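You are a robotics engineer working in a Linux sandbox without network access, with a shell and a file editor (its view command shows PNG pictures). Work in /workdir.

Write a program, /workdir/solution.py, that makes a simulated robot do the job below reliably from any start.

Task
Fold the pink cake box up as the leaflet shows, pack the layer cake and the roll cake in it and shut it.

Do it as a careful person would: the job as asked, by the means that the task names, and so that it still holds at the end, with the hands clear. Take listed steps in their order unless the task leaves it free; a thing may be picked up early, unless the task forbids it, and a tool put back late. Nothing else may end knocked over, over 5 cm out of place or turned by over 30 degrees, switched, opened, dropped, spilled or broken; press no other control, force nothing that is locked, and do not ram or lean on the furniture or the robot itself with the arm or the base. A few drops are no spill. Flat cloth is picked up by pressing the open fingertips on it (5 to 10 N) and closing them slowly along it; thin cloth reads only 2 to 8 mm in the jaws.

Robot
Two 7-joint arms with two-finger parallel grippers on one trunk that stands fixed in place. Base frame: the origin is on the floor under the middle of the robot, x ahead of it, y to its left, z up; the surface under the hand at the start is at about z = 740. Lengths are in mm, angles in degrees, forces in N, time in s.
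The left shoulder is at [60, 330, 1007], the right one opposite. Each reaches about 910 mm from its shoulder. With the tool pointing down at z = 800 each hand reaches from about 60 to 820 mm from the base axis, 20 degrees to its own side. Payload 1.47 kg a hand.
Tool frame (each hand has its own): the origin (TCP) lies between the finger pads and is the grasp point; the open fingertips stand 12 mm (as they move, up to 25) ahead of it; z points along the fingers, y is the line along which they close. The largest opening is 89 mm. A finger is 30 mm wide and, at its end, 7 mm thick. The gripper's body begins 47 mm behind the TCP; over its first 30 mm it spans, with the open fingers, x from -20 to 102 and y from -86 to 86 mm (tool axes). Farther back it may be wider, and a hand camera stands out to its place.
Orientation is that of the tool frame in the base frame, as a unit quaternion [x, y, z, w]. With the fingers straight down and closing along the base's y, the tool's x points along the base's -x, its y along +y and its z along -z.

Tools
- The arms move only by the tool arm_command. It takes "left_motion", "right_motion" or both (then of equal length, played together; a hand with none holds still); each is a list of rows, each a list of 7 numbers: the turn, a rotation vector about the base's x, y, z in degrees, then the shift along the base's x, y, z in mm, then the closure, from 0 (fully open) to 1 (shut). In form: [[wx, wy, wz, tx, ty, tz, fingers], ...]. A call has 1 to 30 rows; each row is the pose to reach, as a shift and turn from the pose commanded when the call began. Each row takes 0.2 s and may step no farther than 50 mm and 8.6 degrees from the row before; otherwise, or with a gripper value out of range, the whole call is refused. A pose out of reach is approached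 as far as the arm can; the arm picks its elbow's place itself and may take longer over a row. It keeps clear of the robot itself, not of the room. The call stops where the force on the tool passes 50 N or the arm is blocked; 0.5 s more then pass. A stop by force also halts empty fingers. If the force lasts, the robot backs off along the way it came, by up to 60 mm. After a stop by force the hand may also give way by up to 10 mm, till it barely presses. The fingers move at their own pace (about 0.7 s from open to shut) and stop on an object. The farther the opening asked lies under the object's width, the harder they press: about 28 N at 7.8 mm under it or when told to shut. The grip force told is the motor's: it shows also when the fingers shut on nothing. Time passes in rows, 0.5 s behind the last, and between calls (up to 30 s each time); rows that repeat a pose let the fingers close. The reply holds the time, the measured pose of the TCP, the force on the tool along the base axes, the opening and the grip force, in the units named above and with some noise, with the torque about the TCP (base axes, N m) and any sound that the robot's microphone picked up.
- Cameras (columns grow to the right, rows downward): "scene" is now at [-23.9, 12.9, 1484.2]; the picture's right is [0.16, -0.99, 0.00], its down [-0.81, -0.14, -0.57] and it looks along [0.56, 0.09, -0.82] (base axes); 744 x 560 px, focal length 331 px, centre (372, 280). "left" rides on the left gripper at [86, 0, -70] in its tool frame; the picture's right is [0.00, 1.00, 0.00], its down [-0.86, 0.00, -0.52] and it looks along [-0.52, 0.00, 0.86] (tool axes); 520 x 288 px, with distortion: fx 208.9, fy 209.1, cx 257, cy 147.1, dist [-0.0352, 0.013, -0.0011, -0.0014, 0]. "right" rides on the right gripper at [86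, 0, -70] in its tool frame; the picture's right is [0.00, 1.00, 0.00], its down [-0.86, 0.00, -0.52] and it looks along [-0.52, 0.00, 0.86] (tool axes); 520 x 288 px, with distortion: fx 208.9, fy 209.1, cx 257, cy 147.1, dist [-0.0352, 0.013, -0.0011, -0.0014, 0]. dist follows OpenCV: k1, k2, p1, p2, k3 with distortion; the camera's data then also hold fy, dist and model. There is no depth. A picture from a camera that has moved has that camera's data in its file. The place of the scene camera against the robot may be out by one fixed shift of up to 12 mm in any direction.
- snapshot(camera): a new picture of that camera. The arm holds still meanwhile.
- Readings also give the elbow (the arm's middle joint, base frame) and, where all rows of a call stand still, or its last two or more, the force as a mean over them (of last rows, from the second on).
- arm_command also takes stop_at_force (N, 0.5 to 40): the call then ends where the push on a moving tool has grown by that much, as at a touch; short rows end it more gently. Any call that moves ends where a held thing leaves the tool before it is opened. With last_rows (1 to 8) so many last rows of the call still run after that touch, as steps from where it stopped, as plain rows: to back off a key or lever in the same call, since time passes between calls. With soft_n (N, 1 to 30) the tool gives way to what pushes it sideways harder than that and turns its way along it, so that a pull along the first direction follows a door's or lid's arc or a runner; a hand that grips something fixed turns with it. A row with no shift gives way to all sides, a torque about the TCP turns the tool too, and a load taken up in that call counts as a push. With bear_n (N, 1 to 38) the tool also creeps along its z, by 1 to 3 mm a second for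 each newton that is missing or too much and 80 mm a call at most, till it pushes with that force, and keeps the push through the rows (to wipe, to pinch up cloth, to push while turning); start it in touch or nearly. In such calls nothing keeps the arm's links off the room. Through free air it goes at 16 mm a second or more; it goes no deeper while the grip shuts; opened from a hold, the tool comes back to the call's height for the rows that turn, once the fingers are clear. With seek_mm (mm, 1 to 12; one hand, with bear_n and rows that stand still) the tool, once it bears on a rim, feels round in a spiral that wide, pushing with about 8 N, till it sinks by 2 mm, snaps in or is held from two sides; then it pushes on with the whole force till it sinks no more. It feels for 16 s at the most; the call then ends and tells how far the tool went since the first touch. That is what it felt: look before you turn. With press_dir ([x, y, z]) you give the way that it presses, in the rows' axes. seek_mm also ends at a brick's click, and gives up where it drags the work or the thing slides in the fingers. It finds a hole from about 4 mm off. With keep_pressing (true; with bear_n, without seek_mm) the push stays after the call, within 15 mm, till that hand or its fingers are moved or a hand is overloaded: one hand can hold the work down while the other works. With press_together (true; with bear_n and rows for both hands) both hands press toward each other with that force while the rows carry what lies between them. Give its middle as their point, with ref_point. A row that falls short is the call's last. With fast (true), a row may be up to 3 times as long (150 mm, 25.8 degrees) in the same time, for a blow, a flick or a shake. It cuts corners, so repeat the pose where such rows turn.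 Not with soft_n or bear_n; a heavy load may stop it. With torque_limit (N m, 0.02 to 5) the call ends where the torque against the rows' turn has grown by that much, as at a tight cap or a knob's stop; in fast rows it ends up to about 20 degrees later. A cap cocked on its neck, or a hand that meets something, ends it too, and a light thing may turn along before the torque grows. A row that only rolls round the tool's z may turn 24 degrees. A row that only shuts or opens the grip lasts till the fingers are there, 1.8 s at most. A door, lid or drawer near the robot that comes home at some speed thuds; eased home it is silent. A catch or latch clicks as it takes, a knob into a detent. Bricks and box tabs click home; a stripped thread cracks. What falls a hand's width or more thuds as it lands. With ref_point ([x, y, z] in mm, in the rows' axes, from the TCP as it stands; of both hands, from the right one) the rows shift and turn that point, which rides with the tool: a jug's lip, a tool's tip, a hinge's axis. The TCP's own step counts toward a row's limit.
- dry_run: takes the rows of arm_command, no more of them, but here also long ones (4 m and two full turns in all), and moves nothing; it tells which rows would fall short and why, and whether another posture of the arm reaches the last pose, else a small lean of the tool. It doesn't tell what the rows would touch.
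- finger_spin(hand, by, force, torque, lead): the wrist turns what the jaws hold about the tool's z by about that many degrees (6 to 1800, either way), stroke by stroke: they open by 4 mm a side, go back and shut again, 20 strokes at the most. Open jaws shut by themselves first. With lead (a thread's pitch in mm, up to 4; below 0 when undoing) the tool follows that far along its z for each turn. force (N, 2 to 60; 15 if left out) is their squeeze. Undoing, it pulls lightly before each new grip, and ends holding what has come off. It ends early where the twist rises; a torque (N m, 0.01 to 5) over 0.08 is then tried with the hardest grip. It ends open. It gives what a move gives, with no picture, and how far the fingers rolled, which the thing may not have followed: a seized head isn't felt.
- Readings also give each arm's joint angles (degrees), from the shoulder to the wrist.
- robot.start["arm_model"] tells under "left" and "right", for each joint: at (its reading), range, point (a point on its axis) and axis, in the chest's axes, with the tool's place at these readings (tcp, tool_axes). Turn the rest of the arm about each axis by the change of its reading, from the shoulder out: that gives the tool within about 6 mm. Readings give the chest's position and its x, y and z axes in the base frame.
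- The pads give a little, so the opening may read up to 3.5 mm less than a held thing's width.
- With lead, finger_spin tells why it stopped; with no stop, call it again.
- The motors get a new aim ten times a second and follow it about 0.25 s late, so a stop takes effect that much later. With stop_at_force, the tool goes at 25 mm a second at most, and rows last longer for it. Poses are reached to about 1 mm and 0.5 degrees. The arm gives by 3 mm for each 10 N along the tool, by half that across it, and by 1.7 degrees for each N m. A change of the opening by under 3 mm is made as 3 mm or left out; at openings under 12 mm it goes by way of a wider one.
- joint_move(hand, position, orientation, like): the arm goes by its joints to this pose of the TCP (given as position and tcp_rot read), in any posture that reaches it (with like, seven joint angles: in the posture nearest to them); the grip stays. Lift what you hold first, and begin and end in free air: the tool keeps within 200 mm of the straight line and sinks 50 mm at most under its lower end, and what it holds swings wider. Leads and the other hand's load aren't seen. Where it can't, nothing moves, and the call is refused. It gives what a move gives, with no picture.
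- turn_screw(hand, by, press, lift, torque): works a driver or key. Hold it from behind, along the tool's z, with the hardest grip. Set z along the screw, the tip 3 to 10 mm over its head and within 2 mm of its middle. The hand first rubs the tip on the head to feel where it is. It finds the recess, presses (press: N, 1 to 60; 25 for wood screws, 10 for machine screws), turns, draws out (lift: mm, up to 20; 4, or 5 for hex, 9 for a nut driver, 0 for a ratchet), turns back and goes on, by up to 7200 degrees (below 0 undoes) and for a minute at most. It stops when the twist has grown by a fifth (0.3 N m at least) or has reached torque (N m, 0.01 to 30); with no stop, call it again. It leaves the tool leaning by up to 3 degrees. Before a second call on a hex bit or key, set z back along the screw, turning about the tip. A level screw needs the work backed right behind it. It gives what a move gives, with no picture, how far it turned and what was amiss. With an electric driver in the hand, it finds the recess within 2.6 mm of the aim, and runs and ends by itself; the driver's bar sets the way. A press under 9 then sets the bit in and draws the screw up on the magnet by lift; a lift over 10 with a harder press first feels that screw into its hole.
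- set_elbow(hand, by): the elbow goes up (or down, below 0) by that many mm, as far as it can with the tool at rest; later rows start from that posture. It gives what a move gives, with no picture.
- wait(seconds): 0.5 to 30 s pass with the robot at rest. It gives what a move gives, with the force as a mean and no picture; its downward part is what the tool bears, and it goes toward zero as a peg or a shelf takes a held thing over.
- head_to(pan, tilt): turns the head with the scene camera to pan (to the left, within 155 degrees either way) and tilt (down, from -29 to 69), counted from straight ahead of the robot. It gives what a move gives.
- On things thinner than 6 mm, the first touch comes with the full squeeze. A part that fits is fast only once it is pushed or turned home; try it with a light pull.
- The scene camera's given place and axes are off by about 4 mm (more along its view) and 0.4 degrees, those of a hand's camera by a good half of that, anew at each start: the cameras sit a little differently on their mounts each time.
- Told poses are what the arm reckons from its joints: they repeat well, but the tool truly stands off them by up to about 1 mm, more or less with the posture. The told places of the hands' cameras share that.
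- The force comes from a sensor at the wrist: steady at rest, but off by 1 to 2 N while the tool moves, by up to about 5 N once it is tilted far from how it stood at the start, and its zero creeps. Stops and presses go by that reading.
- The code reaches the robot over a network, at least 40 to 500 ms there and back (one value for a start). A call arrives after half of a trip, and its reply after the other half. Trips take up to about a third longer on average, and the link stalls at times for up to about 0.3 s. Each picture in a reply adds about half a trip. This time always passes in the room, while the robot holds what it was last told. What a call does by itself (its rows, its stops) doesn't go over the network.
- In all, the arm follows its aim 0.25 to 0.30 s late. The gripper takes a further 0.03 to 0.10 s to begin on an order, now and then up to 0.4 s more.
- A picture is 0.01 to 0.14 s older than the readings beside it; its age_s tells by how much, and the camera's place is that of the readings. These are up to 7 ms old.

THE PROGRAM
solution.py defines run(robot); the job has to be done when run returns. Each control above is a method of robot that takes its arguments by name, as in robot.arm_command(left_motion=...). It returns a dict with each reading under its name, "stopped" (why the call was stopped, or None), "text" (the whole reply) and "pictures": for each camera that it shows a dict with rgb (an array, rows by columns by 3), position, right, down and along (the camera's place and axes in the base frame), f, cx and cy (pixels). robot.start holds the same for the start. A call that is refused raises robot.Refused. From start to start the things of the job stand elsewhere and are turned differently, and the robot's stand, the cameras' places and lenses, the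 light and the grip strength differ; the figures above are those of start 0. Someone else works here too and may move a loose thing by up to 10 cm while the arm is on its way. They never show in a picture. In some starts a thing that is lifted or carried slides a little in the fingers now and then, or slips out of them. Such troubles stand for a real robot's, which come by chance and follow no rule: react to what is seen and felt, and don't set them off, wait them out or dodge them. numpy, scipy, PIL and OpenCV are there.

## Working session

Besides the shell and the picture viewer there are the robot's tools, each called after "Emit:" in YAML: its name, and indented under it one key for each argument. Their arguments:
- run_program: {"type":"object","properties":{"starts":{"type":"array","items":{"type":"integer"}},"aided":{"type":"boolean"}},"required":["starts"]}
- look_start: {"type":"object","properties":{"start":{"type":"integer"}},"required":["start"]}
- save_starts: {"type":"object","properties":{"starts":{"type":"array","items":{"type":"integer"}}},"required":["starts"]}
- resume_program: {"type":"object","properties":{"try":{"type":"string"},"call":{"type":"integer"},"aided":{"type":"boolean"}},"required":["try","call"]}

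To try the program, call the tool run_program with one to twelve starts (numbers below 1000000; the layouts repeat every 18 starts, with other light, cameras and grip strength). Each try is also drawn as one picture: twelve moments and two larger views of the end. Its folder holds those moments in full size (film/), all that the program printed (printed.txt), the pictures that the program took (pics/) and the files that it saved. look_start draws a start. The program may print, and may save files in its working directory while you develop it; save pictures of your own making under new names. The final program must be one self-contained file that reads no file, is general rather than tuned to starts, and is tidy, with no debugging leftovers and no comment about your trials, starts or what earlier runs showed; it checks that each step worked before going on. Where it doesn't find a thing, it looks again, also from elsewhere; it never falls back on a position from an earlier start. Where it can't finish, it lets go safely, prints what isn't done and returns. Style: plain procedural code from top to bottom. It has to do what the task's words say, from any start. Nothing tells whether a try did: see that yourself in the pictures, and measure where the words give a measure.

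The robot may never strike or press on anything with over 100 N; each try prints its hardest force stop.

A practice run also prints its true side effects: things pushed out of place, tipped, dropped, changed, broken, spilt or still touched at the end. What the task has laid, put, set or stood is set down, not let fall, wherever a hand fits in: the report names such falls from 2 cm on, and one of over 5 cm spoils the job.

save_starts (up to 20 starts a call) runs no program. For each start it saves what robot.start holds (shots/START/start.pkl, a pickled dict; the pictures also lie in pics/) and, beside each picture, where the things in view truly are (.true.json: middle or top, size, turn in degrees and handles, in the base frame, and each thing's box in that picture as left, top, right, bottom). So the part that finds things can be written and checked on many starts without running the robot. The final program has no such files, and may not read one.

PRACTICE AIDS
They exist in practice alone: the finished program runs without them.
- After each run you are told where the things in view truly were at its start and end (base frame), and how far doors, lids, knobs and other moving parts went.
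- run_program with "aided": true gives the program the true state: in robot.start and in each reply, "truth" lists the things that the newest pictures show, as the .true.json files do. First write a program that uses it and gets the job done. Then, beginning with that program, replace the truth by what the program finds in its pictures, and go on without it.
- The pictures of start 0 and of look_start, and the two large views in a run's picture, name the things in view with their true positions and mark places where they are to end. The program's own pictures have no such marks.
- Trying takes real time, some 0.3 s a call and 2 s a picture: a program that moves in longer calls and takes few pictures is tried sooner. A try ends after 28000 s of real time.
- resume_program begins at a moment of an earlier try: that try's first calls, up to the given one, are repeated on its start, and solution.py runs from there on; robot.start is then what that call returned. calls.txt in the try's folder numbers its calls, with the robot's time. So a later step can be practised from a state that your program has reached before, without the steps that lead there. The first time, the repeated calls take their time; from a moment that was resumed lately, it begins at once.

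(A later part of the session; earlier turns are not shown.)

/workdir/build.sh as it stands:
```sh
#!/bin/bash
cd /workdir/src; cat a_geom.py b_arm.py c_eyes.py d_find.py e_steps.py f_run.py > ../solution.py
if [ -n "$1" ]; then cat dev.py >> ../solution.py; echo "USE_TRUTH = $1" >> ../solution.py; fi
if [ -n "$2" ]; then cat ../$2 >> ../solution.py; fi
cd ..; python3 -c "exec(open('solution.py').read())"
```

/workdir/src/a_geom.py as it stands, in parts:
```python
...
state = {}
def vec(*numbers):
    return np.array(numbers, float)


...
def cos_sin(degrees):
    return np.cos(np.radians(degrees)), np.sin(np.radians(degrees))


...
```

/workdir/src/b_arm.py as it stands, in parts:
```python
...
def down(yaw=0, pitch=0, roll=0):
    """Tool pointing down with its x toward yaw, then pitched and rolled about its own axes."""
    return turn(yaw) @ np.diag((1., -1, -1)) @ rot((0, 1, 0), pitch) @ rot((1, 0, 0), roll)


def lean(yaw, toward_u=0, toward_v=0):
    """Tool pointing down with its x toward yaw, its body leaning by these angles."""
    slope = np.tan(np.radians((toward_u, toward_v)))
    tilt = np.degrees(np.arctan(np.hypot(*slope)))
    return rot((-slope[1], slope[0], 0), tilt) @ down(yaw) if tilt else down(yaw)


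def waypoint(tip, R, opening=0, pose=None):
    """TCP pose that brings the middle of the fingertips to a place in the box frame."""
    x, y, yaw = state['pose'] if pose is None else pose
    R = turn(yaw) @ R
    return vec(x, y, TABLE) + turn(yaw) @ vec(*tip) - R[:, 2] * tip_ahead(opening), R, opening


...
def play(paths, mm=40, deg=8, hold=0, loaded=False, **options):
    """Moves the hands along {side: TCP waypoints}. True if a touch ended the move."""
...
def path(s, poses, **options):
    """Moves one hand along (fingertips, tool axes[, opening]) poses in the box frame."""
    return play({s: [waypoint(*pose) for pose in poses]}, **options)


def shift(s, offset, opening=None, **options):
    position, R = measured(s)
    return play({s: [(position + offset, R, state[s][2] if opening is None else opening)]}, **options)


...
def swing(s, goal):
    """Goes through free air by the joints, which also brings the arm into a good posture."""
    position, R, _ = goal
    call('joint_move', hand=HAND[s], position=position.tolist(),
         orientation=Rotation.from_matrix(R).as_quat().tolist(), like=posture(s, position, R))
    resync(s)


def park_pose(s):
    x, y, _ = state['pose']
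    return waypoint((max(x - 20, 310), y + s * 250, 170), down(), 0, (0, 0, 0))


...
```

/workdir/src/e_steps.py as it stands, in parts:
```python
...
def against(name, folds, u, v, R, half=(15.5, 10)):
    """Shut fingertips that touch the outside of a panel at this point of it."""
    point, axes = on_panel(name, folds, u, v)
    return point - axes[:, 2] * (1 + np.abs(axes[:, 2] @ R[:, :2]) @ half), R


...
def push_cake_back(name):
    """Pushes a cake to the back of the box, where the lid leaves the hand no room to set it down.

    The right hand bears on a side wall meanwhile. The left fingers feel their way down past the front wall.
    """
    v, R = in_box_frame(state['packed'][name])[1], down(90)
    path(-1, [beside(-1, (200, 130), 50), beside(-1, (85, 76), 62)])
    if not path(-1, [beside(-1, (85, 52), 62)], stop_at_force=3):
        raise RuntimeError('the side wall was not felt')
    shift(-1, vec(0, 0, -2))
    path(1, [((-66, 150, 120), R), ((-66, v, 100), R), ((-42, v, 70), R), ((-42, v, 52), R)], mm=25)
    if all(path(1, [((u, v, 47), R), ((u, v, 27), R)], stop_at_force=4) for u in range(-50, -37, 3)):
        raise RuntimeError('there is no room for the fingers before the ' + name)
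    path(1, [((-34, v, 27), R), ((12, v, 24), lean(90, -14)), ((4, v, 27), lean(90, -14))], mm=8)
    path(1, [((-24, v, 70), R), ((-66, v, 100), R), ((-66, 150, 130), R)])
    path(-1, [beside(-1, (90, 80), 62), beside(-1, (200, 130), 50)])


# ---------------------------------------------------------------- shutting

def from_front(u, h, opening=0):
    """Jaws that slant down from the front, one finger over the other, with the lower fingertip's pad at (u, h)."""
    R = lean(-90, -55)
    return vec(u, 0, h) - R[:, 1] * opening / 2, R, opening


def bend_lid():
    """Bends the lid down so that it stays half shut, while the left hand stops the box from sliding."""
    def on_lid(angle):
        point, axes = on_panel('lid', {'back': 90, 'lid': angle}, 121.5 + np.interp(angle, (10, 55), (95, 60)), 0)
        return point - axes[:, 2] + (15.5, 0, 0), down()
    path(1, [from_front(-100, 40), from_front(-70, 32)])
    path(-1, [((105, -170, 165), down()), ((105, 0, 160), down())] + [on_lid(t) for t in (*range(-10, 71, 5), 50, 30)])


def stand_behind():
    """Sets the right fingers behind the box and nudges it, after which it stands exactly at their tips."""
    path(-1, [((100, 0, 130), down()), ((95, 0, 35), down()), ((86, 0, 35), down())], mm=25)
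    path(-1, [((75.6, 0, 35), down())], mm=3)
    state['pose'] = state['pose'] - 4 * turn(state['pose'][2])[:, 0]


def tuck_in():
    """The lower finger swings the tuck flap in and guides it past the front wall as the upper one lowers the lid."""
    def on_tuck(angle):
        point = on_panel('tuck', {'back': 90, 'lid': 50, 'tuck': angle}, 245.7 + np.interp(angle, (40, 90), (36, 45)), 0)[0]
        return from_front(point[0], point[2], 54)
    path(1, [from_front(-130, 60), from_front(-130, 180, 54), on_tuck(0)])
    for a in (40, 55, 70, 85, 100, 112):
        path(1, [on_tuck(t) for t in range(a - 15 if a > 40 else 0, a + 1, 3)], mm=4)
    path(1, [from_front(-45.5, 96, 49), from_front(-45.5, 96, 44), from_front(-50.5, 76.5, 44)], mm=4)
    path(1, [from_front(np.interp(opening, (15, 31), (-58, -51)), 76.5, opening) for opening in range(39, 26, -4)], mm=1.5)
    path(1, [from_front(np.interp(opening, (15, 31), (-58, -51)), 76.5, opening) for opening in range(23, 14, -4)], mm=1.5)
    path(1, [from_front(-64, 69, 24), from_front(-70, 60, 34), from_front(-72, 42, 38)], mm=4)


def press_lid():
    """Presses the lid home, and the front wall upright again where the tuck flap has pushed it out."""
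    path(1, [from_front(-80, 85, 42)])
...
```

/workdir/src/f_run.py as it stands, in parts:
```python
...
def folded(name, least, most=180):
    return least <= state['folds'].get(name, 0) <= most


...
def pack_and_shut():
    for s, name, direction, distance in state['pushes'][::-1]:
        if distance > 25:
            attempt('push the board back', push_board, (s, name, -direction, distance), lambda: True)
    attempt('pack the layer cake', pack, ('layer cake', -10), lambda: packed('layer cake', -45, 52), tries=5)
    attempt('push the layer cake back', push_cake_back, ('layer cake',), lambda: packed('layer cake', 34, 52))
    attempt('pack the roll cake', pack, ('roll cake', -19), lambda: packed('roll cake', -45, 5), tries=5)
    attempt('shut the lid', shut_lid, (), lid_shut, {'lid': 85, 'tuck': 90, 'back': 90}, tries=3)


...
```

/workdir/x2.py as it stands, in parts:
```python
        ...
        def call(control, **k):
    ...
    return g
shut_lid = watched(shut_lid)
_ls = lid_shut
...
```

View /workdir/tmp/m.png

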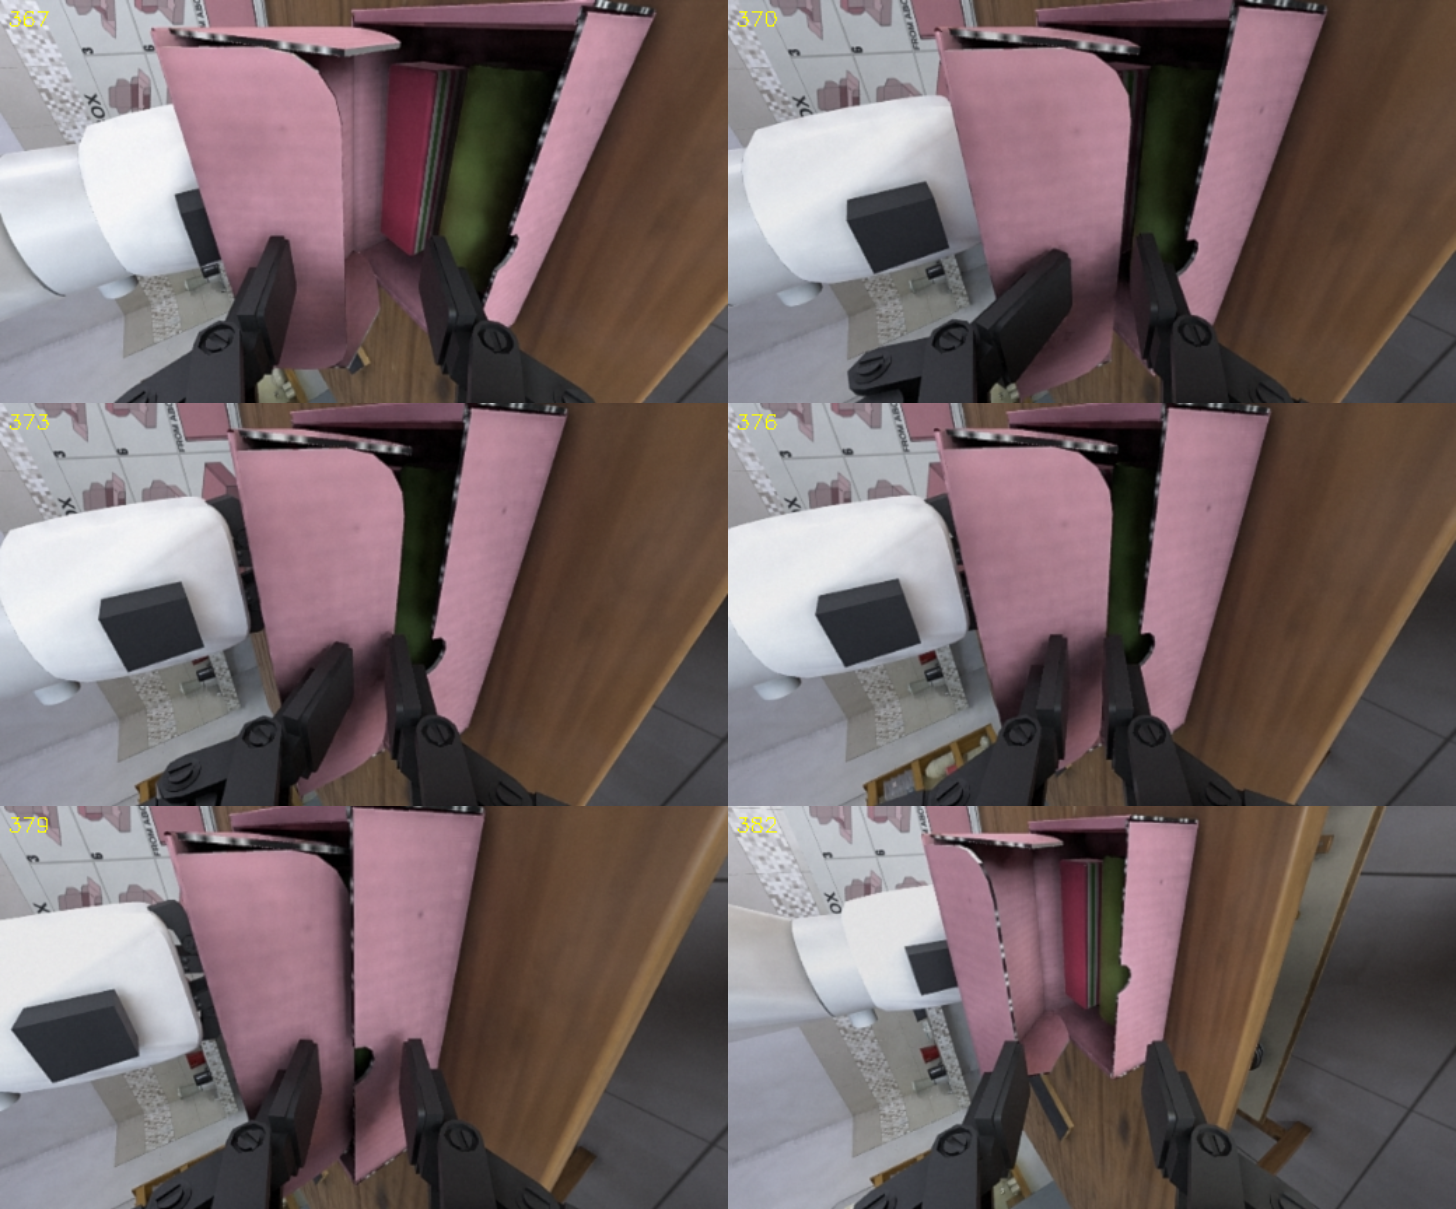

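```bash
cd /workdir && cp src/e_steps.py tmp/e_steps_081.py && python3 - <<'E'
s=open('src/e_steps.py').read()
i=s.index('# ---------------------------------------------------------------- shutting')
s=s[:i]+'''# ---------------------------------------------------------------- shutting

def over_hinge(lid, back=0):
    """Shut fingers that stand behind the lid's hinge and so stop the box, while their knuckle holds the lid at this angle."""
    R = lean(90, KNUCKLE - lid)
    return vec(64.6 + back, 0, 59.5) + 18 * R[:, 2] + 14.5 * R[:, 1], R


KNUCKLE = 34


def tuck_in():
    """The right hand rolls the lid down while the left fingers swing the tuck flap in past the front wall."""
    R = lean(-90, -55)

    def on_tuck(lid, tuck, reach=36):
        return against('tuck', {'back': 90, 'lid': lid, 'tuck': tuck}, 245.7 + reach, 0, R, (15.5, 7))
    swing(1, waypoint((-130, 0, 110), R))
    path(1, [((-110, 0, 40), R), ((-75, 0, 32), R)])
    path(-1, [((130, -190, 110), down(90)), ((130, -120, 50), down(90)), over_hinge(KNUCKLE, 52)])
    path(-1, [over_hinge(KNUCKLE)], mm=8)
    for lid in (40, 45, 50, 55):
        path(-1, [over_hinge(lid)], deg=3)
    path(1, [((-135, 0, 60), R), ((-135, 0, 160), R), on_tuck(55, 0)])
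    for a in (40, 70, 90, 108):
        path(1, [on_tuck(55, t) for t in range(a - 20, a + 1, 4)], mm=4)
    for stage in ((60, 108), (64, 108), (68, 106, 30), (72, 100, 22), (76, 60, 22)):
        play({-1: [waypoint(*over_hinge(stage[0]))], 1: [waypoint(*on_tuck(*stage))]}, mm=3, deg=1.5)
    path(1, [((-140, 0, 110), R)])
    for lid in (80, 84):
        path(-1, [over_hinge(lid)], deg=2)
    shift(-1, vec(0, 0, 60))
    swing(1, park_pose(1))


def press_lid():
    """Presses the lid home and holds it there for a while, so that its crease sets."""
    path(-1, [((-45, 0, 120), down(90)), ((-45, 0, 80), down(90))])
    for h in (68, 63, 60, 58, 56):
        path(-1, [((-45, 0, h), down(90))], stop_at_force=10)
    call('wait', seconds=15)
    shift(-1, vec(0, 0, 70))


def shut_lid():
    if not folded('lid', 66):
        tuck_in()
    press_lid()
'''
open('src/e_steps.py','w').write(s)
E
sed -i 's/^shut_lid = watched(shut_lid)/shut_lid = watched(shut_lid)/' x2.py; python3 rs.py 076_start8 'push the layer cake back' '' x2.py; cat stub.py | head -80
```

```text
call 250 t 708.9 after pack the layer cake
"""offline smoke test: kinematic robot, perception stubbed"""
import sys, json, pickle
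exec(open('/workdir/solution.py').read().split('# ---- practice')[0])
np.set_printoptions(precision=1, suppress=True, linewidth=200)
n = int(sys.argv[1]) if len(sys.argv) > 1 else 7
st0 = pickle.load(open(f'/workdir/shots/{n}/start.pkl', 'rb'))
T = {x['name']: x for m in (n + 18, n) for x in json.load(open(f'/workdir/shots/{m}/pics/000_scene.true.json'))['things']}
TRACE = []
class Robot:
    class Refused(Exception): pass
    start = st0; t = 0
    def __init__(s): s.p = {h: [vec(*st0[h + '_position']), Rotation.from_quat(st0[h + '_tcp_rot']).as_matrix(), 89] for h in HAND.values()}
    def reply(s, stopped=None):
        r = dict(stopped=stopped, time_s=s.t)
        for h, (p, R, w) in s.p.items(): r.update({h + '_position': p.tolist(), h + '_tcp_rot': Rotation.from_matrix(R).as_quat().tolist(), h + '_gripper_width': 6.4, h + '_gripper_force': 3, h + '_force': [0, 0, 0]})
        return r
    def arm_command(s, **a):
        json.dumps(a); N = 0
        for h in HAND.values():
            rows = a.get(h + '_motion')
            if rows is None: continue
            N = len(rows); assert 1 <= N <= 30
            p0, R0, _ = s.p[h]; last = s.p[h]
            for r in rows:
                cur = [p0 + r[3:6], Rotation.from_rotvec(np.radians(r[:3])).as_matrix() @ R0, 89 * (1 - r[6])]
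                assert 0 <= r[6] <= 1, r; assert np.linalg.norm(cur[0] - last[0]) <= 50; assert np.degrees(np.linalg.norm(rotation_between(last[1], cur[1]))) <= 8.6
                last = cur; TRACE.append((state['task'], h, *cur, state['pose'].copy(), dict(state['folds']), False))
            s.p[h] = last
        s.t += N * 0.2 + 0.8
        return s.reply('as much as was asked' if 'stop_at_force' in a else None)
    def joint_move(s, hand, position, orientation, like):
        json.dumps([position, orientation, like]); s.p[hand][:2] = vec(*position), Rotation.from_quat(orientation).as_matrix(); s.t += 3
        TRACE.append((state['task'], hand, *s.p[hand], state['pose'].copy(), dict(state['folds']), like)); return s.reply()
    def wait(s, seconds): s.t += seconds; return s.reply()
    def __getattr__(s, k): return lambda **a: s.reply()
    def snapshot(s, camera): return dict(pictures={camera: st0['pictures'][camera]})
b = T['pink cake box']; POSE = vec(*b['centre'][:2], b['yaw'] + 90)
def look(expected=(), **k):
    if 'edge' not in state: state['pose'] = POSE
    state['folds'].update(expected)
_drag = drag
def drag():
    _drag(); state['pose'] = state['pose'] + (np.clip(max(overhang(50), overhang(-50)) - 24, -65, 40), 0, 0)
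def survey():
    state['edge'] = (301, 399, 253, 350, 407, 293, 353, 351, 279, 248, 287, 250, 284, 287, 347, 259, 353, 353)[n]
    s = 1 if state['pose'][1] > 40 else -1; above = (*state['pose'][:2], 0)
    for way in (1, -1): play({s: [waypoint((30, 0, 240), down(), 0, above), waypoint((30, way * 15, 240), down(90 * way, 6), 0, above)]}, hold=2)
    park(s)
def find_cake(name):
    stand_aside(); return vec(*T[name]['centre'][:2], 752, T[name]['yaw']) + sum(np.r_[d * k, 0] for _, nm, d, k in state['pushes'] if nm == name and 'pack' not in state['task'])
def cake_in(view, name, guess, *a): return guess.copy()
def holds(*a): pass
def say(*a): pass
_riw = roll_inner_wall
def roll_inner_wall(s): _riw(s); return True
def box_in(view, e, *a): return state['pose'], {**state['folds'], **e}, 1
if '-y0' in sys.argv:
    _rp = roomy_pose
    def roomy_pose(xs, liked, *a, **k): return _rp(xs, liked, *a, **k) * (1, len(xs) == 1, 1)
_attempt = attempt
def attempt(what, *a, **k):
    _attempt(what, *a, **k)
    if 'move the box' in what or 'lift' in what or 'raise the front' in what: print(state['pose'][:2].round(), end=' ')
    if '-v' in sys.argv: print(int(R.t), what, state['pose'])
R = Robot(); run(R); print(R.t, state['pushes'])

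if '-r' in sys.argv:
    Q = {}; worst = {}
    for k, (task, h, p, Rm, w, pose, folds, like) in enumerate(TRACE):
        sd = 1 if h == 'left' else -1
        if like: Q[h] = vec(*like)
        q = Q[h]
        for it in range(12):
            tcp, ax, pts, axes = forward(sd, q)
            e = np.r_[(p - tcp) / 300, rotation_between(ax, Rm)]
            if it and np.linalg.norm(e) < 1e-3: break
            J = np.vstack([np.cross(axes, tcp - pts).T / 300, axes.T])
            inv = J.T @ np.linalg.inv(J @ J.T + 1e-4 * np.eye(6))
            relax = -np.radians(q) * vec(0, 0, 0.1, 0, 0.02, 0, 0.3 * (abs(q[6]) > 160)) * (it == 0)
            st = inv @ (e - J @ relax) + relax
```

```bash
cd /workdir && python3 - <<'E'
s=open('src/e_steps.py').read()
s=s.replace("""    path(1, [((-140, 0, 110), R)])
    for lid in (80, 84):""","""    path(1, [((-130, 0, 95), R), ((-130, 160, 110), R)])
    for lid in (80, 84):""")
open('src/e_steps.py','w').write(s)
E
python3 rs.py 076_start8 'push the layer cake back' '' x2.py
```

```text
call 250 t 708.9 after pack the layer cake
```

Emit:
resume_program:
  try: "076_start8"
  call: 250
  aided: true

```text
start 8: the program ran to its end; ended at 955 s after 202 calls; force stops 0; side effects: none; picture: runs/082_start8/film.png
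truly, at the start (base frame, mm): pink cake box middle [504.0, -22.0, 741.0], turned -111.0 degrees; layer cake middle [657.0, 383.0, 769.0], turned -27.0 degrees; pink cake box inside top [507.0, -23.0, 742.0], turned -111.0 degrees; roll cake middle [612.0, -313.0, 769.0], turned -51.0 degrees; pink cake box left front ear middle [461.0, 124.0, 741.0], turned to -0.0 degrees (shut 90.0, open 0.0); pink cake box front wall middle [417.0, 11.0, 741.0], turned to 0.0 degrees (shut 90.0, open 0.0); pink cake box left outer wall middle [548.0, 95.0, 741.0], turned to 0.0 degrees (shut 90.0, open 0.0); pink cake box left wall top middle [559.0, 124.0, 741.0], turned to 0.0 degrees (shut 90.0, open 0.0); pink cake box left inner wall middle [570.0, 153.0, 741.0], turned to 0.0 degrees (shut 90.0, open 0.0); pink cake box right front ear middle [375.0, -104.0, 741.0], turned to -0.0 degrees (shut 90.0, open 0.0); pink cake box left back ear middle [632.0, 60.0, 741.0], turned to 0.0 degrees (shut 90.0, open 0.0); pink cake box right outer wall middle [459.0, -139.0, 741.0], turned to 0.0 degrees (shut 90.0, open 0.0); pink cake box back wall middle [590.0, -55.0, 741.0], turned to -0.0 degrees (shut 90.0, open 0.0); pink cake box right wall top middle [448.0, -168.0, 741.0], turned to 0.0 degrees (shut 90.0, open 0.0)
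truly, at the end (base frame, mm): pink cake box left wall top middle [425.0, 81.0, 799.0], turned to 88.5 degrees (shut 90.0, open 0.0); pink cake box right wall top middle [454.0, -105.0, 799.0], turned to 89.6 degrees (shut 90.0, open 0.0); pink cake box left outer wall middle [424.0, 83.0, 770.0], turned to 89.5 degrees (shut 90.0, open 0.0); pink cake box left inner wall middle [425.0, 78.0, 771.0], turned to 90.8 degrees (shut 90.0, open 0.0); pink cake box right outer wall middle [454.0, -107.0, 770.0], turned to 89.5 degrees (shut 90.0, open 0.0); pink cake box right inner wall middle [453.0, -102.0, 770.0], turned to 89.7 degrees (shut 90.0, open 0.0); pink cake box right lid wing middle [451.0, -97.0, 775.0], turned to 95.6 degrees (shut 90.0, open 0.0); red work board middle [612.0, -313.0, 746.0], turned -51.0 degrees; pink cake box lid middle [439.0, -12.0, 797.0], turned to 90.9 degrees (shut 90.0, open 0.0); pink cake box front wall middle [376.0, -22.0, 770.0], turned to 89.4 degrees (shut 90.0, open 0.0); pink cake box tuck flap middle [378.0, -22.0, 769.0], turned to 88.7 degrees (shut 90.0, open 0.0); pink cake box back wall middle [501.0, -2.0, 770.0], turned to 91.0 degrees (shut 90.0, open 0.0); black work board middle [657.0, 383.0, 746.0], turned -27.0 degrees
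truly, parts that move: pink cake box left front ear turns from 90 (shut) to 0 (open) degrees: -0 at the start, -0 to 89.6 on the way, 89.6 at the end; pink cake box front wall turns from 90 (shut) to 0 (open) degrees: 0 at the start, 0 to 91.3 on the way, 89.4 at the end; pink cake box left outer wall turns from 90 (shut) to 0 (open) degrees: 0 at the start, 0 to 89.6 on the way, 89.5 at the end; pink cake box left wall top turns from 90 (shut) to 0 (open) degrees: 0 at the start, 0 to 88.5 on the way, 88.5 at the end; pink cake box left inner wall turns from 90 (shut) to 0 (open) degrees: 0 at the start, 0 to 90.9 on the way, 90.8 at the end; pink cake box right front ear turns from 90 (shut) to 0 (open) degrees: -0 at the start, -0 to 90 on the way, 89.6 at the end; pink cake box left back ear turns from 90 (shut) to 0 (open) degrees: 0 at the start, 0 to 0 on the way, 0 at the end; pink cake box right outer wall turns from 90 (shut) to 0 (open) degrees: 0 at the start, 0 to 90.4 on the way, 89.5 at the end
front=91 lid=57 tuck=53 LW=98 RW=96 box[438.0, -12.0] 10
871.7 l[-64, 0, 157] F[0, -1, 0] back=91 tuck=52 lid=59 RW=96 LW=98 front=91 box[438.0, -12.0] 10
875.5 l[-75, 1, 134] F[0, -1, 0] tuck=52 lid=59 front=91 box[438.0, -12.0] 10
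878.1 l[-70, 1, 112] F[-1, -1, 0] tuck=60 lid=60 front=91 box[438.0, -12.0] 10
880.5 l[-61, 0, 101] F[-4, 0, 1] tuck=89 lid=62 front=91 box[438.0, -12.0] 10
882.9 l[-54, 0, 97] F[-6, 0, 2] tuck=114 lid=64 front=90 LW=98 box[439.0, -13.0] 10
884.9 l[-57, 0, 87] F[-5, 0, 2] r[87, -1, 49] F[4, 1, 0] tuck=114 lid=69 front=90 LW=98 box[439.0, -13.0] 10
886.6 l[-59, 0, 79] F[-6, -1, 1] r[88, -2, 51] F[5, 0, 0] tuck=114 lid=73 front=90 LW=98 box[439.0, -13.0] 9
888.5 l[-60, 0, 76] F[-4, 0, 1] r[88, -1, 53] F[4, 1, 0] tuck=112 lid=74 front=90 box[440.0, -12.0] 9
890.3 l[-63, 0, 75] F[-4, -1, -2] r[88, -1, 56] F[3, 0, 5] tuck=103 lid=74 front=90 box[439.0, -12.0] 9
892.5 l[-73, 0, 74] F[0, -1, 0] r[87, -1, 55] F[1, 0, 2] tuck=98 lid=80 front=90 box[440.0, -12.0] 9
   [short] shut the lid arm_command ['left hand out of reach, approached as far as the arm can: row 7 (row 7: joint 4 at its end (1 is at the shoulder); short by 14.0 mm 
895.2 l[-129, 146, 108] F[0, -1, 0] lid=80 tuck=98 front=90 back=91 LW=98 box[439.0, -12.0] 9
Trouble while trying to shut the lid: a hand fell short of its pose
   [short] shut the lid arm_command ['left hand out of reach, approached as far as the arm can: row 1 (row 1: joint 4 at its end (1 is at the shoulder); short by 17.0 mm 
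The left hand could not move away freely: a hand fell short of its pose
 906 shut the lid [439.   5.  -2.] err [ -2.6 -19.8  11.1] lid=nan/85 tuck=nan/90 back=nan/88
 913 shut the lid [439. -12.   9.] err [-2.6 -2.8  0.1] 
   side view: lid 83.8 tuck 90.0 False 80.2 80.2 97.9
918.4 r[-46, 0, 79] F[0, 0, 0] tuck=98 lid=80 front=90 LW=98 back=91 box[439.0, -12.0] 9
920.1 r[-45, 0, 68] F[0, 0, 1] tuck=94 lid=85 front=90 LW=98 back=91
921.5 r[-45, 0, 63] F[0, 0, 1] tuck=92 lid=87 front=89 LW=98 back=91
922.9 r[-45, 0, 60] F[0, 0, 1] tuck=91 lid=89 front=89 LW=98 back=91
924.3 r[-45, 0, 58] F[0, 0, 1] lid=90 front=89 LW=98 back=91
925.7 r[-45, 0, 56] F[0, 0, 2] lid=91 front=89 LW=98 back=91
941.9 lid=91 front=89 LW=98 back=91
943.5 r[-45, 1, 125] F[0, 0, 0] lid=91 front=89 LW=98 back=91
 947 shut the lid [439. -12.   9.] err [-3.2 -2.2  0.4] lid=91/85 tuck=nan/90 back=91/87
 953 shut the lid [439. -12.   9.] err [-3.2 -2.6  0.4] 
   side view: lid 93.5 tuck 90.0 True 90.9 90.9 None
done
```

```bash
cd /workdir && cat runs/082_start8/dev.txt | head -32 | cut -c1-260
```

```text
      scene layer [417.   3. 742. -90.] err [-3.5  0.   0.   1.9]
 741 push the layer cak [438.   1.  -4.] err [-4.6 -1.8  1.2] 
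      scene layer [469.   1. 742. -92.] err [ 0.2  2.2  0.  -0.6]
      scene roll  [ 612. -313.  752.  -51.] err [ 0.  -2.   0.   0.9]
      right roll  [ 612. -313.  752.  -51.] err [-4.   2.   5.2 -0.2]
      right roll  [ 612. -313.  752.  -51.] err [-3.6  2.1  5.4 -0.2]
      grip 2.9 at 37.1/36.0 tips 25.8 (shut 19)
      right roll  [ 364. -216.  782.  -93.] err [-1.6  0.9  1.2  0.6]
 783 pack the roll cake [438.   1.  -4.] err [-3.6 -1.8  1.2] 
      scene roll  [416.   0. 741. -93.] err [ 4.4 -2.8  1.   4. ]
787.2 front=91 RW=96 LW=98 tuck=47 lid=-1 back=90 box[438.0, 1.0] -4
789.0 l[-75, 0, 32] F[0, -1, 0] front=91 back=90 lid=-1 RW=96 LW=98 tuck=47 box[438.0, 1.0] -4
793.8 r[132, 0, 42] F[0, 0, 0] front=91 back=90 lid=-1 LW=98 RW=96 tuck=47 box[438.0, 1.0] -4
796.4 r[80, 0, 42] F[3, 0, 0] front=91 back=91 lid=28 RW=96 LW=98 tuck=47 box[425.0, 3.0] -4
798.0 r[82, 1, 44] F[2, 1, 1] front=91 back=91 lid=34 RW=96 LW=98 tuck=47 box[425.0, 3.0] -4
799.6 r[82, 0, 45] F[2, -1, 1] front=91 back=91 lid=40 tuck=46 RW=96 LW=98 box[426.0, 3.0] -4
801.2 r[83, 0, 47] F[1, 0, 2] front=91 back=91 lid=45 tuck=46 RW=96 LW=98 box[426.0, 3.0] -4
802.8 r[85, 1, 49] F[2, 1, 1] front=91 back=91 lid=51 tuck=46 RW=96 LW=98 box[426.0, 3.0] -4
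806.2 l[-62, 0, 157] F[0, -1, 0] tuck=46 back=91 lid=51 RW=96 LW=98 front=91 box[425.0, 3.0] -4
810.0 l[-73, 0, 134] F[0, -1, 0] tuck=50 back=91 lid=51 front=91 RW=96 box[425.0, 3.0] -4
812.7 l[-69, 0, 112] F[-2, -1, 1] tuck=79 back=91 lid=54 front=91 RW=96 box[425.0, 3.0] -4
815.1 l[-59, 0, 101] F[-2, -1, 1] tuck=81 back=91 lid=59 front=91 RW=96 box[438.0, 5.0] -2
817.5 l[-52, 0, 97] F[-3, -1, 2] tuck=99 back=91 lid=60 front=91 RW=96 box[439.0, 5.0] -2
819.5 l[-55, 1, 86] F[-3, -1, 2] r[86, 1, 51] F[1, 0, 1] tuck=99 back=91 lid=64 front=91 RW=96 box[439.0, 5.0] -2
821.3 l[-58, 1, 78] F[-3, -1, 1] r[87, 1, 52] F[3, 0, 1] tuck=97 back=91 front=91 lid=68 RW=96 box[439.0, 5.0] -2
823.1 l[-60, 1, 75] F[-3, 0, 0] r[87, 1, 55] F[3, 1, 3] tuck=94 back=91 front=91 lid=71 RW=96 box[439.0, 5.0] -2
824.9 l[-62, 0, 76] F[-2, 0, 0] r[87, 1, 55] F[2, 1, 3] tuck=72 back=91 front=91 lid=76 RW=96 box[439.0, 5.0] -2
827.1 l[-73, 0, 74] F[0, -1, 0] r[88, 0, 56] F[0, 0, 2] tuck=55 back=91 lid=80 front=91 RW=96 box[439.0, 5.0] -2
   [short] shut the lid arm_command ['left hand out of reach, approached as far as the arm can: row 7 (row 7: joint 4 at its end (1 is at the shoulder); short by 12.0 mm and 0.0 degrees)'] [[294.0, 154.0, 862.0]]
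829.9 l[-128, 148, 108] F[0, -1, 0] back=91 lid=80 RW=96 front=91 tuck=55 LW=98 box[439.0, 5.0] -2
Trouble while trying to shut the lid: a hand fell short of its pose
   [short] shut the lid arm_command ['left hand out of reach, approached as far as the arm can: row 1 (row 1: joint 4 at its end (1 is at the shoulder); short by 17.0 mm and 0.0 degrees)'] [[291.0, 153.0, 864.0]]
```

```bash
cd /workdir && cat runs/082_start8/dev.txt | sed -n 33,52p | cut -c1-260; sed -n '/^ *3[2-5][0-9] /p' runs/082_start8/calls.txt | grep -v snapshot | head -40
```

```text
The left hand could not move away freely: a hand fell short of its pose
 840 shut the lid [439.   5.  -2.] err [-3.1 -1.3  0.2] lid=nan/85 tuck=nan/90 back=nan/88
 847 shut the lid [439.   5.  -2.] err [-3.1 -1.5  0.2] 
   side view: lid 54.5 tuck 55.0 False 50.0 50.0 54.5
851.4 tuck=55 front=91 LW=98 lid=49 RW=96 back=91 box[441.0, -11.0] 10
853.2 l[-74, 1, 32] F[0, -1, 0] front=91 tuck=55 LW=98 lid=49 RW=96 back=91 box[441.0, -11.0] 10
858.2 r[131, -1, 41] F[0, 0, 0] front=91 back=91 tuck=55 LW=98 lid=49 RW=96 box[441.0, -11.0] 10
861.7 r[79, -1, 41] F[2, 1, 1] back=91 front=91 lid=49 tuck=55 LW=98 RW=96 box[438.0, -12.0] 10
863.4 r[80, -1, 42] F[1, 1, -1] back=91 front=91 lid=49 tuck=55 LW=98 RW=96 box[438.0, -12.0] 10
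865.0 r[82, -1, 44] F[0, 0, 0] back=91 front=91 lid=49 tuck=55 LW=98 RW=96 box[438.0, -12.0] 10
866.6 r[84, -1, 45] F[0, 0, 0] back=91 front=91 lid=54 tuck=55 LW=98 RW=96 box[438.0, -12.0] 10
868.3 r[86, -1, 49] F[2, 2, 2] back=91 front=91 lid=57 tuck=53 LW=98 RW=96 box[438.0, -12.0] 10
871.7 l[-64, 0, 157] F[0, -1, 0] back=91 tuck=52 lid=59 RW=96 LW=98 front=91 box[438.0, -12.0] 10
875.5 l[-75, 1, 134] F[0, -1, 0] tuck=52 lid=59 front=91 box[438.0, -12.0] 10
878.1 l[-70, 1, 112] F[-1, -1, 0] tuck=60 lid=60 front=91 box[438.0, -12.0] 10
880.5 l[-61, 0, 101] F[-4, 0, 1] tuck=89 lid=62 front=91 box[438.0, -12.0] 10
882.9 l[-54, 0, 97] F[-6, 0, 2] tuck=114 lid=64 front=90 LW=98 box[439.0, -13.0] 10
884.9 l[-57, 0, 87] F[-5, 0, 2] r[87, -1, 49] F[4, 1, 0] tuck=114 lid=69 front=90 LW=98 box[439.0, -13.0] 10
886.6 l[-59, 0, 79] F[-6, -1, 1] r[88, -2, 51] F[5, 0, 0] tuck=114 lid=73 front=90 LW=98 box[439.0, -13.0] 9
888.5 l[-60, 0, 76] F[-4, 0, 1] r[88, -1, 53] F[4, 1, 0] tuck=112 lid=74 front=90 box[440.0, -12.0] 9
320 815.1 s arm_command
323 817.5 s arm_command
326 819.5 s arm_command
329 821.3 s arm_command
332 823.1 s arm_command
335 824.9 s arm_command
338 827.1 s arm_command
341 829.9 s arm_command
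344 831.3 s arm_command
345 832.6 s arm_command
346 834.1 s arm_command
347 835.0 s arm_command
348 837.8 s joint_move
349 840.4 s joint_move
351 844.9 s arm_command
353 847.2 s arm_command
355 851.4 s joint_move
358 853.2 s arm_command
```

View /workdir/runs/082_start8/film.png

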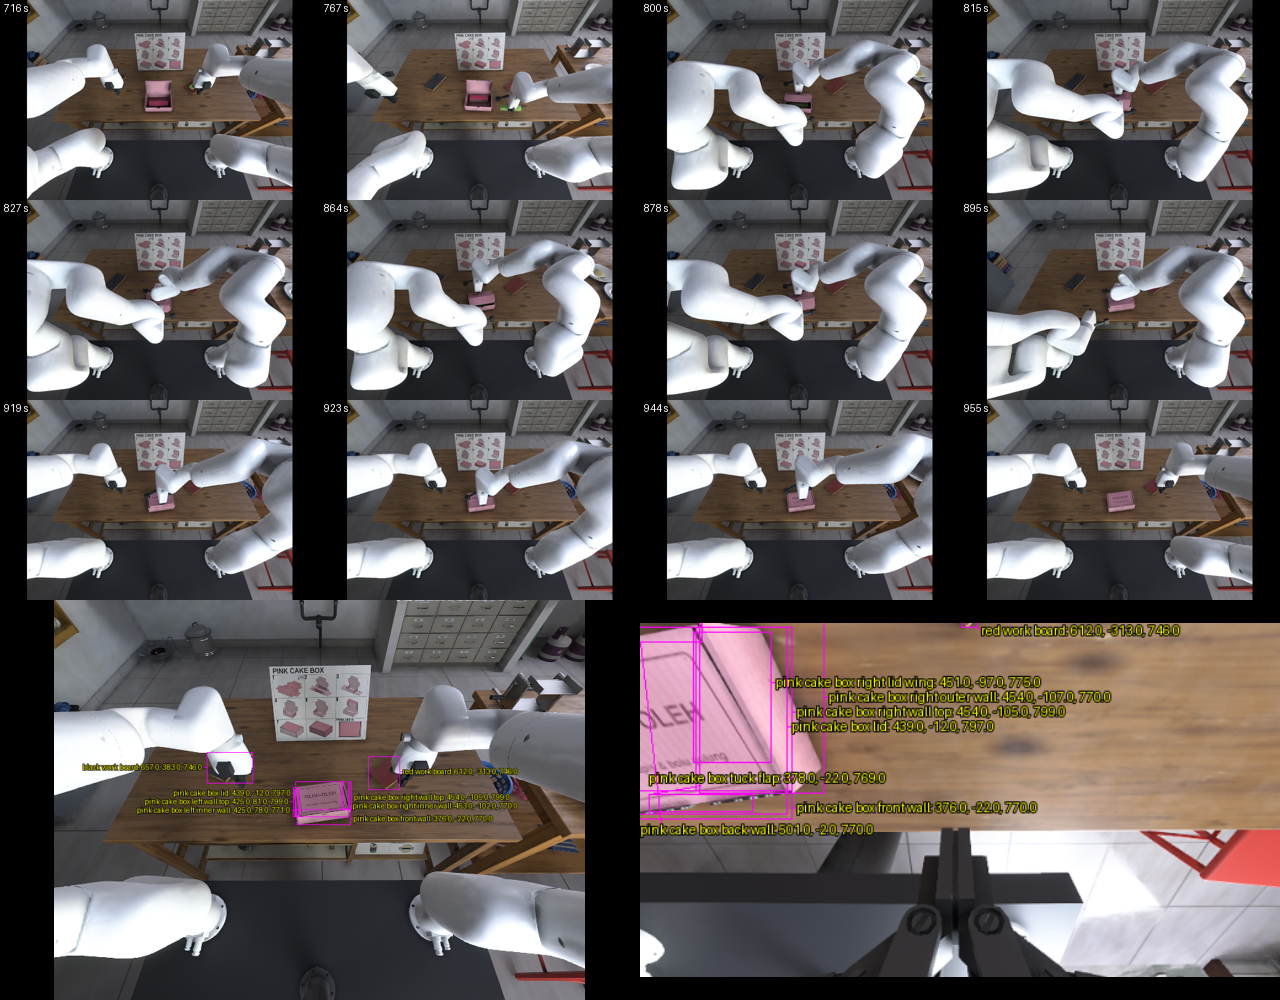

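```bash
cd /workdir && python3 - <<'E'
s=open('src/e_steps.py').read()
i=s.index('# ---------------------------------------------------------------- shutting')
s=s[:i]+'''# ---------------------------------------------------------------- shutting

def tuck_in(s):
    """One hand swings the tuck flap in past the front wall while the other rolls the lid down."""
    R = lean(-s * 90, -55)

    def on_tuck(lid, tuck, reach=36):
        return against('tuck', {'back': 90, 'lid': lid, 'tuck': tuck}, 245.7 + reach, 0, R, (15.5, 7))

    def on_lid(lid, back=0):
        """The fingers stand behind the hinge and stop the box from sliding; their knuckle holds the lid."""
        c, n = cos_sin(lid - 32)
        return vec(64.6 + back + 18 * n + 11 * c, 0, 59.5 - 18 * c + 11 * n), lean(s * 90, 32 - lid)
    swing(s, waypoint((-140, 0, 230), R))
    path(s, [((-140, 0, 70), R), ((-110, 0, 40), R), ((-73, 0, 32), R)], mm=30)
    path(-s, [((130, -s * 190, 110), down(s * 90)), ((130, -s * 120, 50), down(s * 90)), on_lid(32, 54)])
    path(-s, [on_lid(t) for t in (32, 40, 48, 55)], mm=8, deg=3)
    path(s, [((-135, 0, 60), R), ((-135, 0, 160), R), on_tuck(55, 0)])
    path(s, [on_tuck(55, t) for t in range(20, 115, 4)], mm=4)
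    stages = ((60, 114), (64, 114), (68, 112, 30), (72, 104, 22), (76, 60, 22))
    play({-s: [waypoint(*on_lid(stage[0])) for stage in stages], s: [waypoint(*on_tuck(*stage)) for stage in stages]}, mm=3, deg=1.5)
    path(s, [((-135, 0, 60), R)])
    path(-s, [on_lid(84)], deg=2)
    shift(-s, vec(0, 0, 50))
    path(-s, [((60, -s * 60, 170), down(s * 90))])
    path(s, [((-140, 0, 230), R)])
    swing(s, park_pose(s))


def shut_lid():
    """Tucks the flap in unless it is in, then holds the lid home for a while so that its crease sets."""
    s = 1 if state['pose'][1] < 0 else -1
    if not folded('lid', 66):
        tuck_in(s)
    path(-s, [((-45, 0, 150), down(s * 90)), ((-45, 0, 85), down(s * 90))])
    path(-s, [((-45, 0, 56), down(s * 90))], mm=3, stop_at_force=10)
    call('wait', seconds=10)
    shift(-s, vec(0, 0, 110))
'''
open('src/e_steps.py','w').write(s)
s=open('src/f_run.py').read()
s=s.replace("{'lid': 85, 'tuck': 90, 'back': 90}, tries=3)","{'lid': 85, 'tuck': 90, 'back': 90}, tries=5)")
open('src/f_run.py','w').write(s)
s=open('src/e_steps.py').read()
s=s.replace("((12, v, 24), lean(90, -14)), ((4, v, 27), lean(90, -14))","((14, v, 24), lean(90, -14)), ((4, v, 27), lean(90, -14))")
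open('src/e_steps.py','w').write(s)
E
./build.sh; sed -n 80,120p stub.py; python3 stub.py 4 -r 2>&1 | tail -20
```

```text
            st = inv @ (e - J @ relax) + relax
            q = np.clip(q + np.degrees(st / max(1, np.abs(st).max() / 0.3)), *JOINT_RANGE)
        Q[h] = q; m = np.minimum(q - JOINT_RANGE[0], JOINT_RANGE[1] - q); m[3] = min(m[3], q[3] - 22)
        sc = m.min() - 300 * np.linalg.norm(e)
        if sc < worst.get((task, h), (5,))[0]: worst[task, h] = (sc, k, q.round(), p.round(), round(300 * np.linalg.norm(e)))
    for k, v in worst.items(): print('  ', k, 'margin %.0f' % v[0], *v[1:])
def boxpts(x0,x1,y0,y1,d0,d1,st=4):
    g=[np.linspace(a,b,max(2,int(abs(b-a)/st)+1)) for a,b in((x0,x1),(y0,y1),(d0,d1))]
    return np.stack(np.meshgrid(*g),-1).reshape(-1,3)
_G = {}
def grip_points(w):
    w = round(w)
    if w in _G: return _G[w]
    o=w/2; up=24.3-tip_ahead(w); G={}
    f=np.vstack([boxpts(-15.5,15.5,o,o+7,0,12,7),boxpts(-15.5,15.5,o,o+13.5,12,38,7)]); G['finger']=np.vstack([f,f*[1,-1,1]])
    k=np.vstack([boxpts(-18,18,max(0,o*(62-d)/24),np.interp(d,[38,48,62],[13.5,20,50])*(1-o/44.5)+o/44.5*np.interp(d,[38,50],[62,86]),d,d,9) for d in np.arange(38,72-up,6)]); G['knuckle']=np.vstack([k,k*[1,-1,1]])
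    G['body']=np.vstack([boxpts(-25,30,-51,51,72-up,100-up,14),boxpts(-37,37,-51,51,100-up,150,14),boxpts(-45,45,-45,45,150,300,25),boxpts(-20,20,-51-o*.8,51+o*.8,60-up,85-up,12)])
    G['cam']=boxpts(74,106,-14,14,90-up,125-up,12); G['block']=boxpts(-60,-28,-16,16,105-up,148-up,14)
    _G[w] = np.vstack(list(G.values()))*[1,1,-1] + (0, 0, tip_ahead(w)); return _G[w]
if '-c' in sys.argv:
    worst = {}
    for k, (task, h, p, Rm, w, pose, folds, like) in enumerate(TRACE):
        if 'pack' in task or 'board' in task: continue
        X = grip_points(w) @ Rm.T + p
        X = X[X[:, 2] < 820]
        if not len(X): continue
        for name, b in state['boards'].items():
            L = (X - (*b[:2], 740)) @ turn(b[3])
            for what, half, top in (('cake', (70, 21), 47), ('board', (90, 50), 12)):
                d = np.linalg.norm(np.maximum(np.c_[np.abs(L[:, :2]) - half, L[:, 2] - top], 0), axis=1).min()
                if d < worst.get((task, name, what), (18,))[0]: worst[task, name, what] = (round(d), k, h, p.round())
    for k, v in worst.items(): print('  ', k, *v)
[512. -28.] [409.   0.] [479.   0.] [522.   0.] Trouble while trying to pack the layer cake: the layer cake is not in the fingers
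Trouble while trying to push the layer cake back: there is no room for the fingers before the layer cake
Trouble while trying to push the layer cake back: there is no room for the fingers before the layer cake
Trouble while trying to push the layer cake back: there is no room for the fingers before the layer cake
Not done: could not push the layer cake back (it did not work in 3 tries); the steps after it are left undone.
649.4000000000004 []
   ('raise the back wall', 'left') margin -2 416 [   1.   84.   21.   24.   29.   80. -103.] [749.  89. 795.] 3
```

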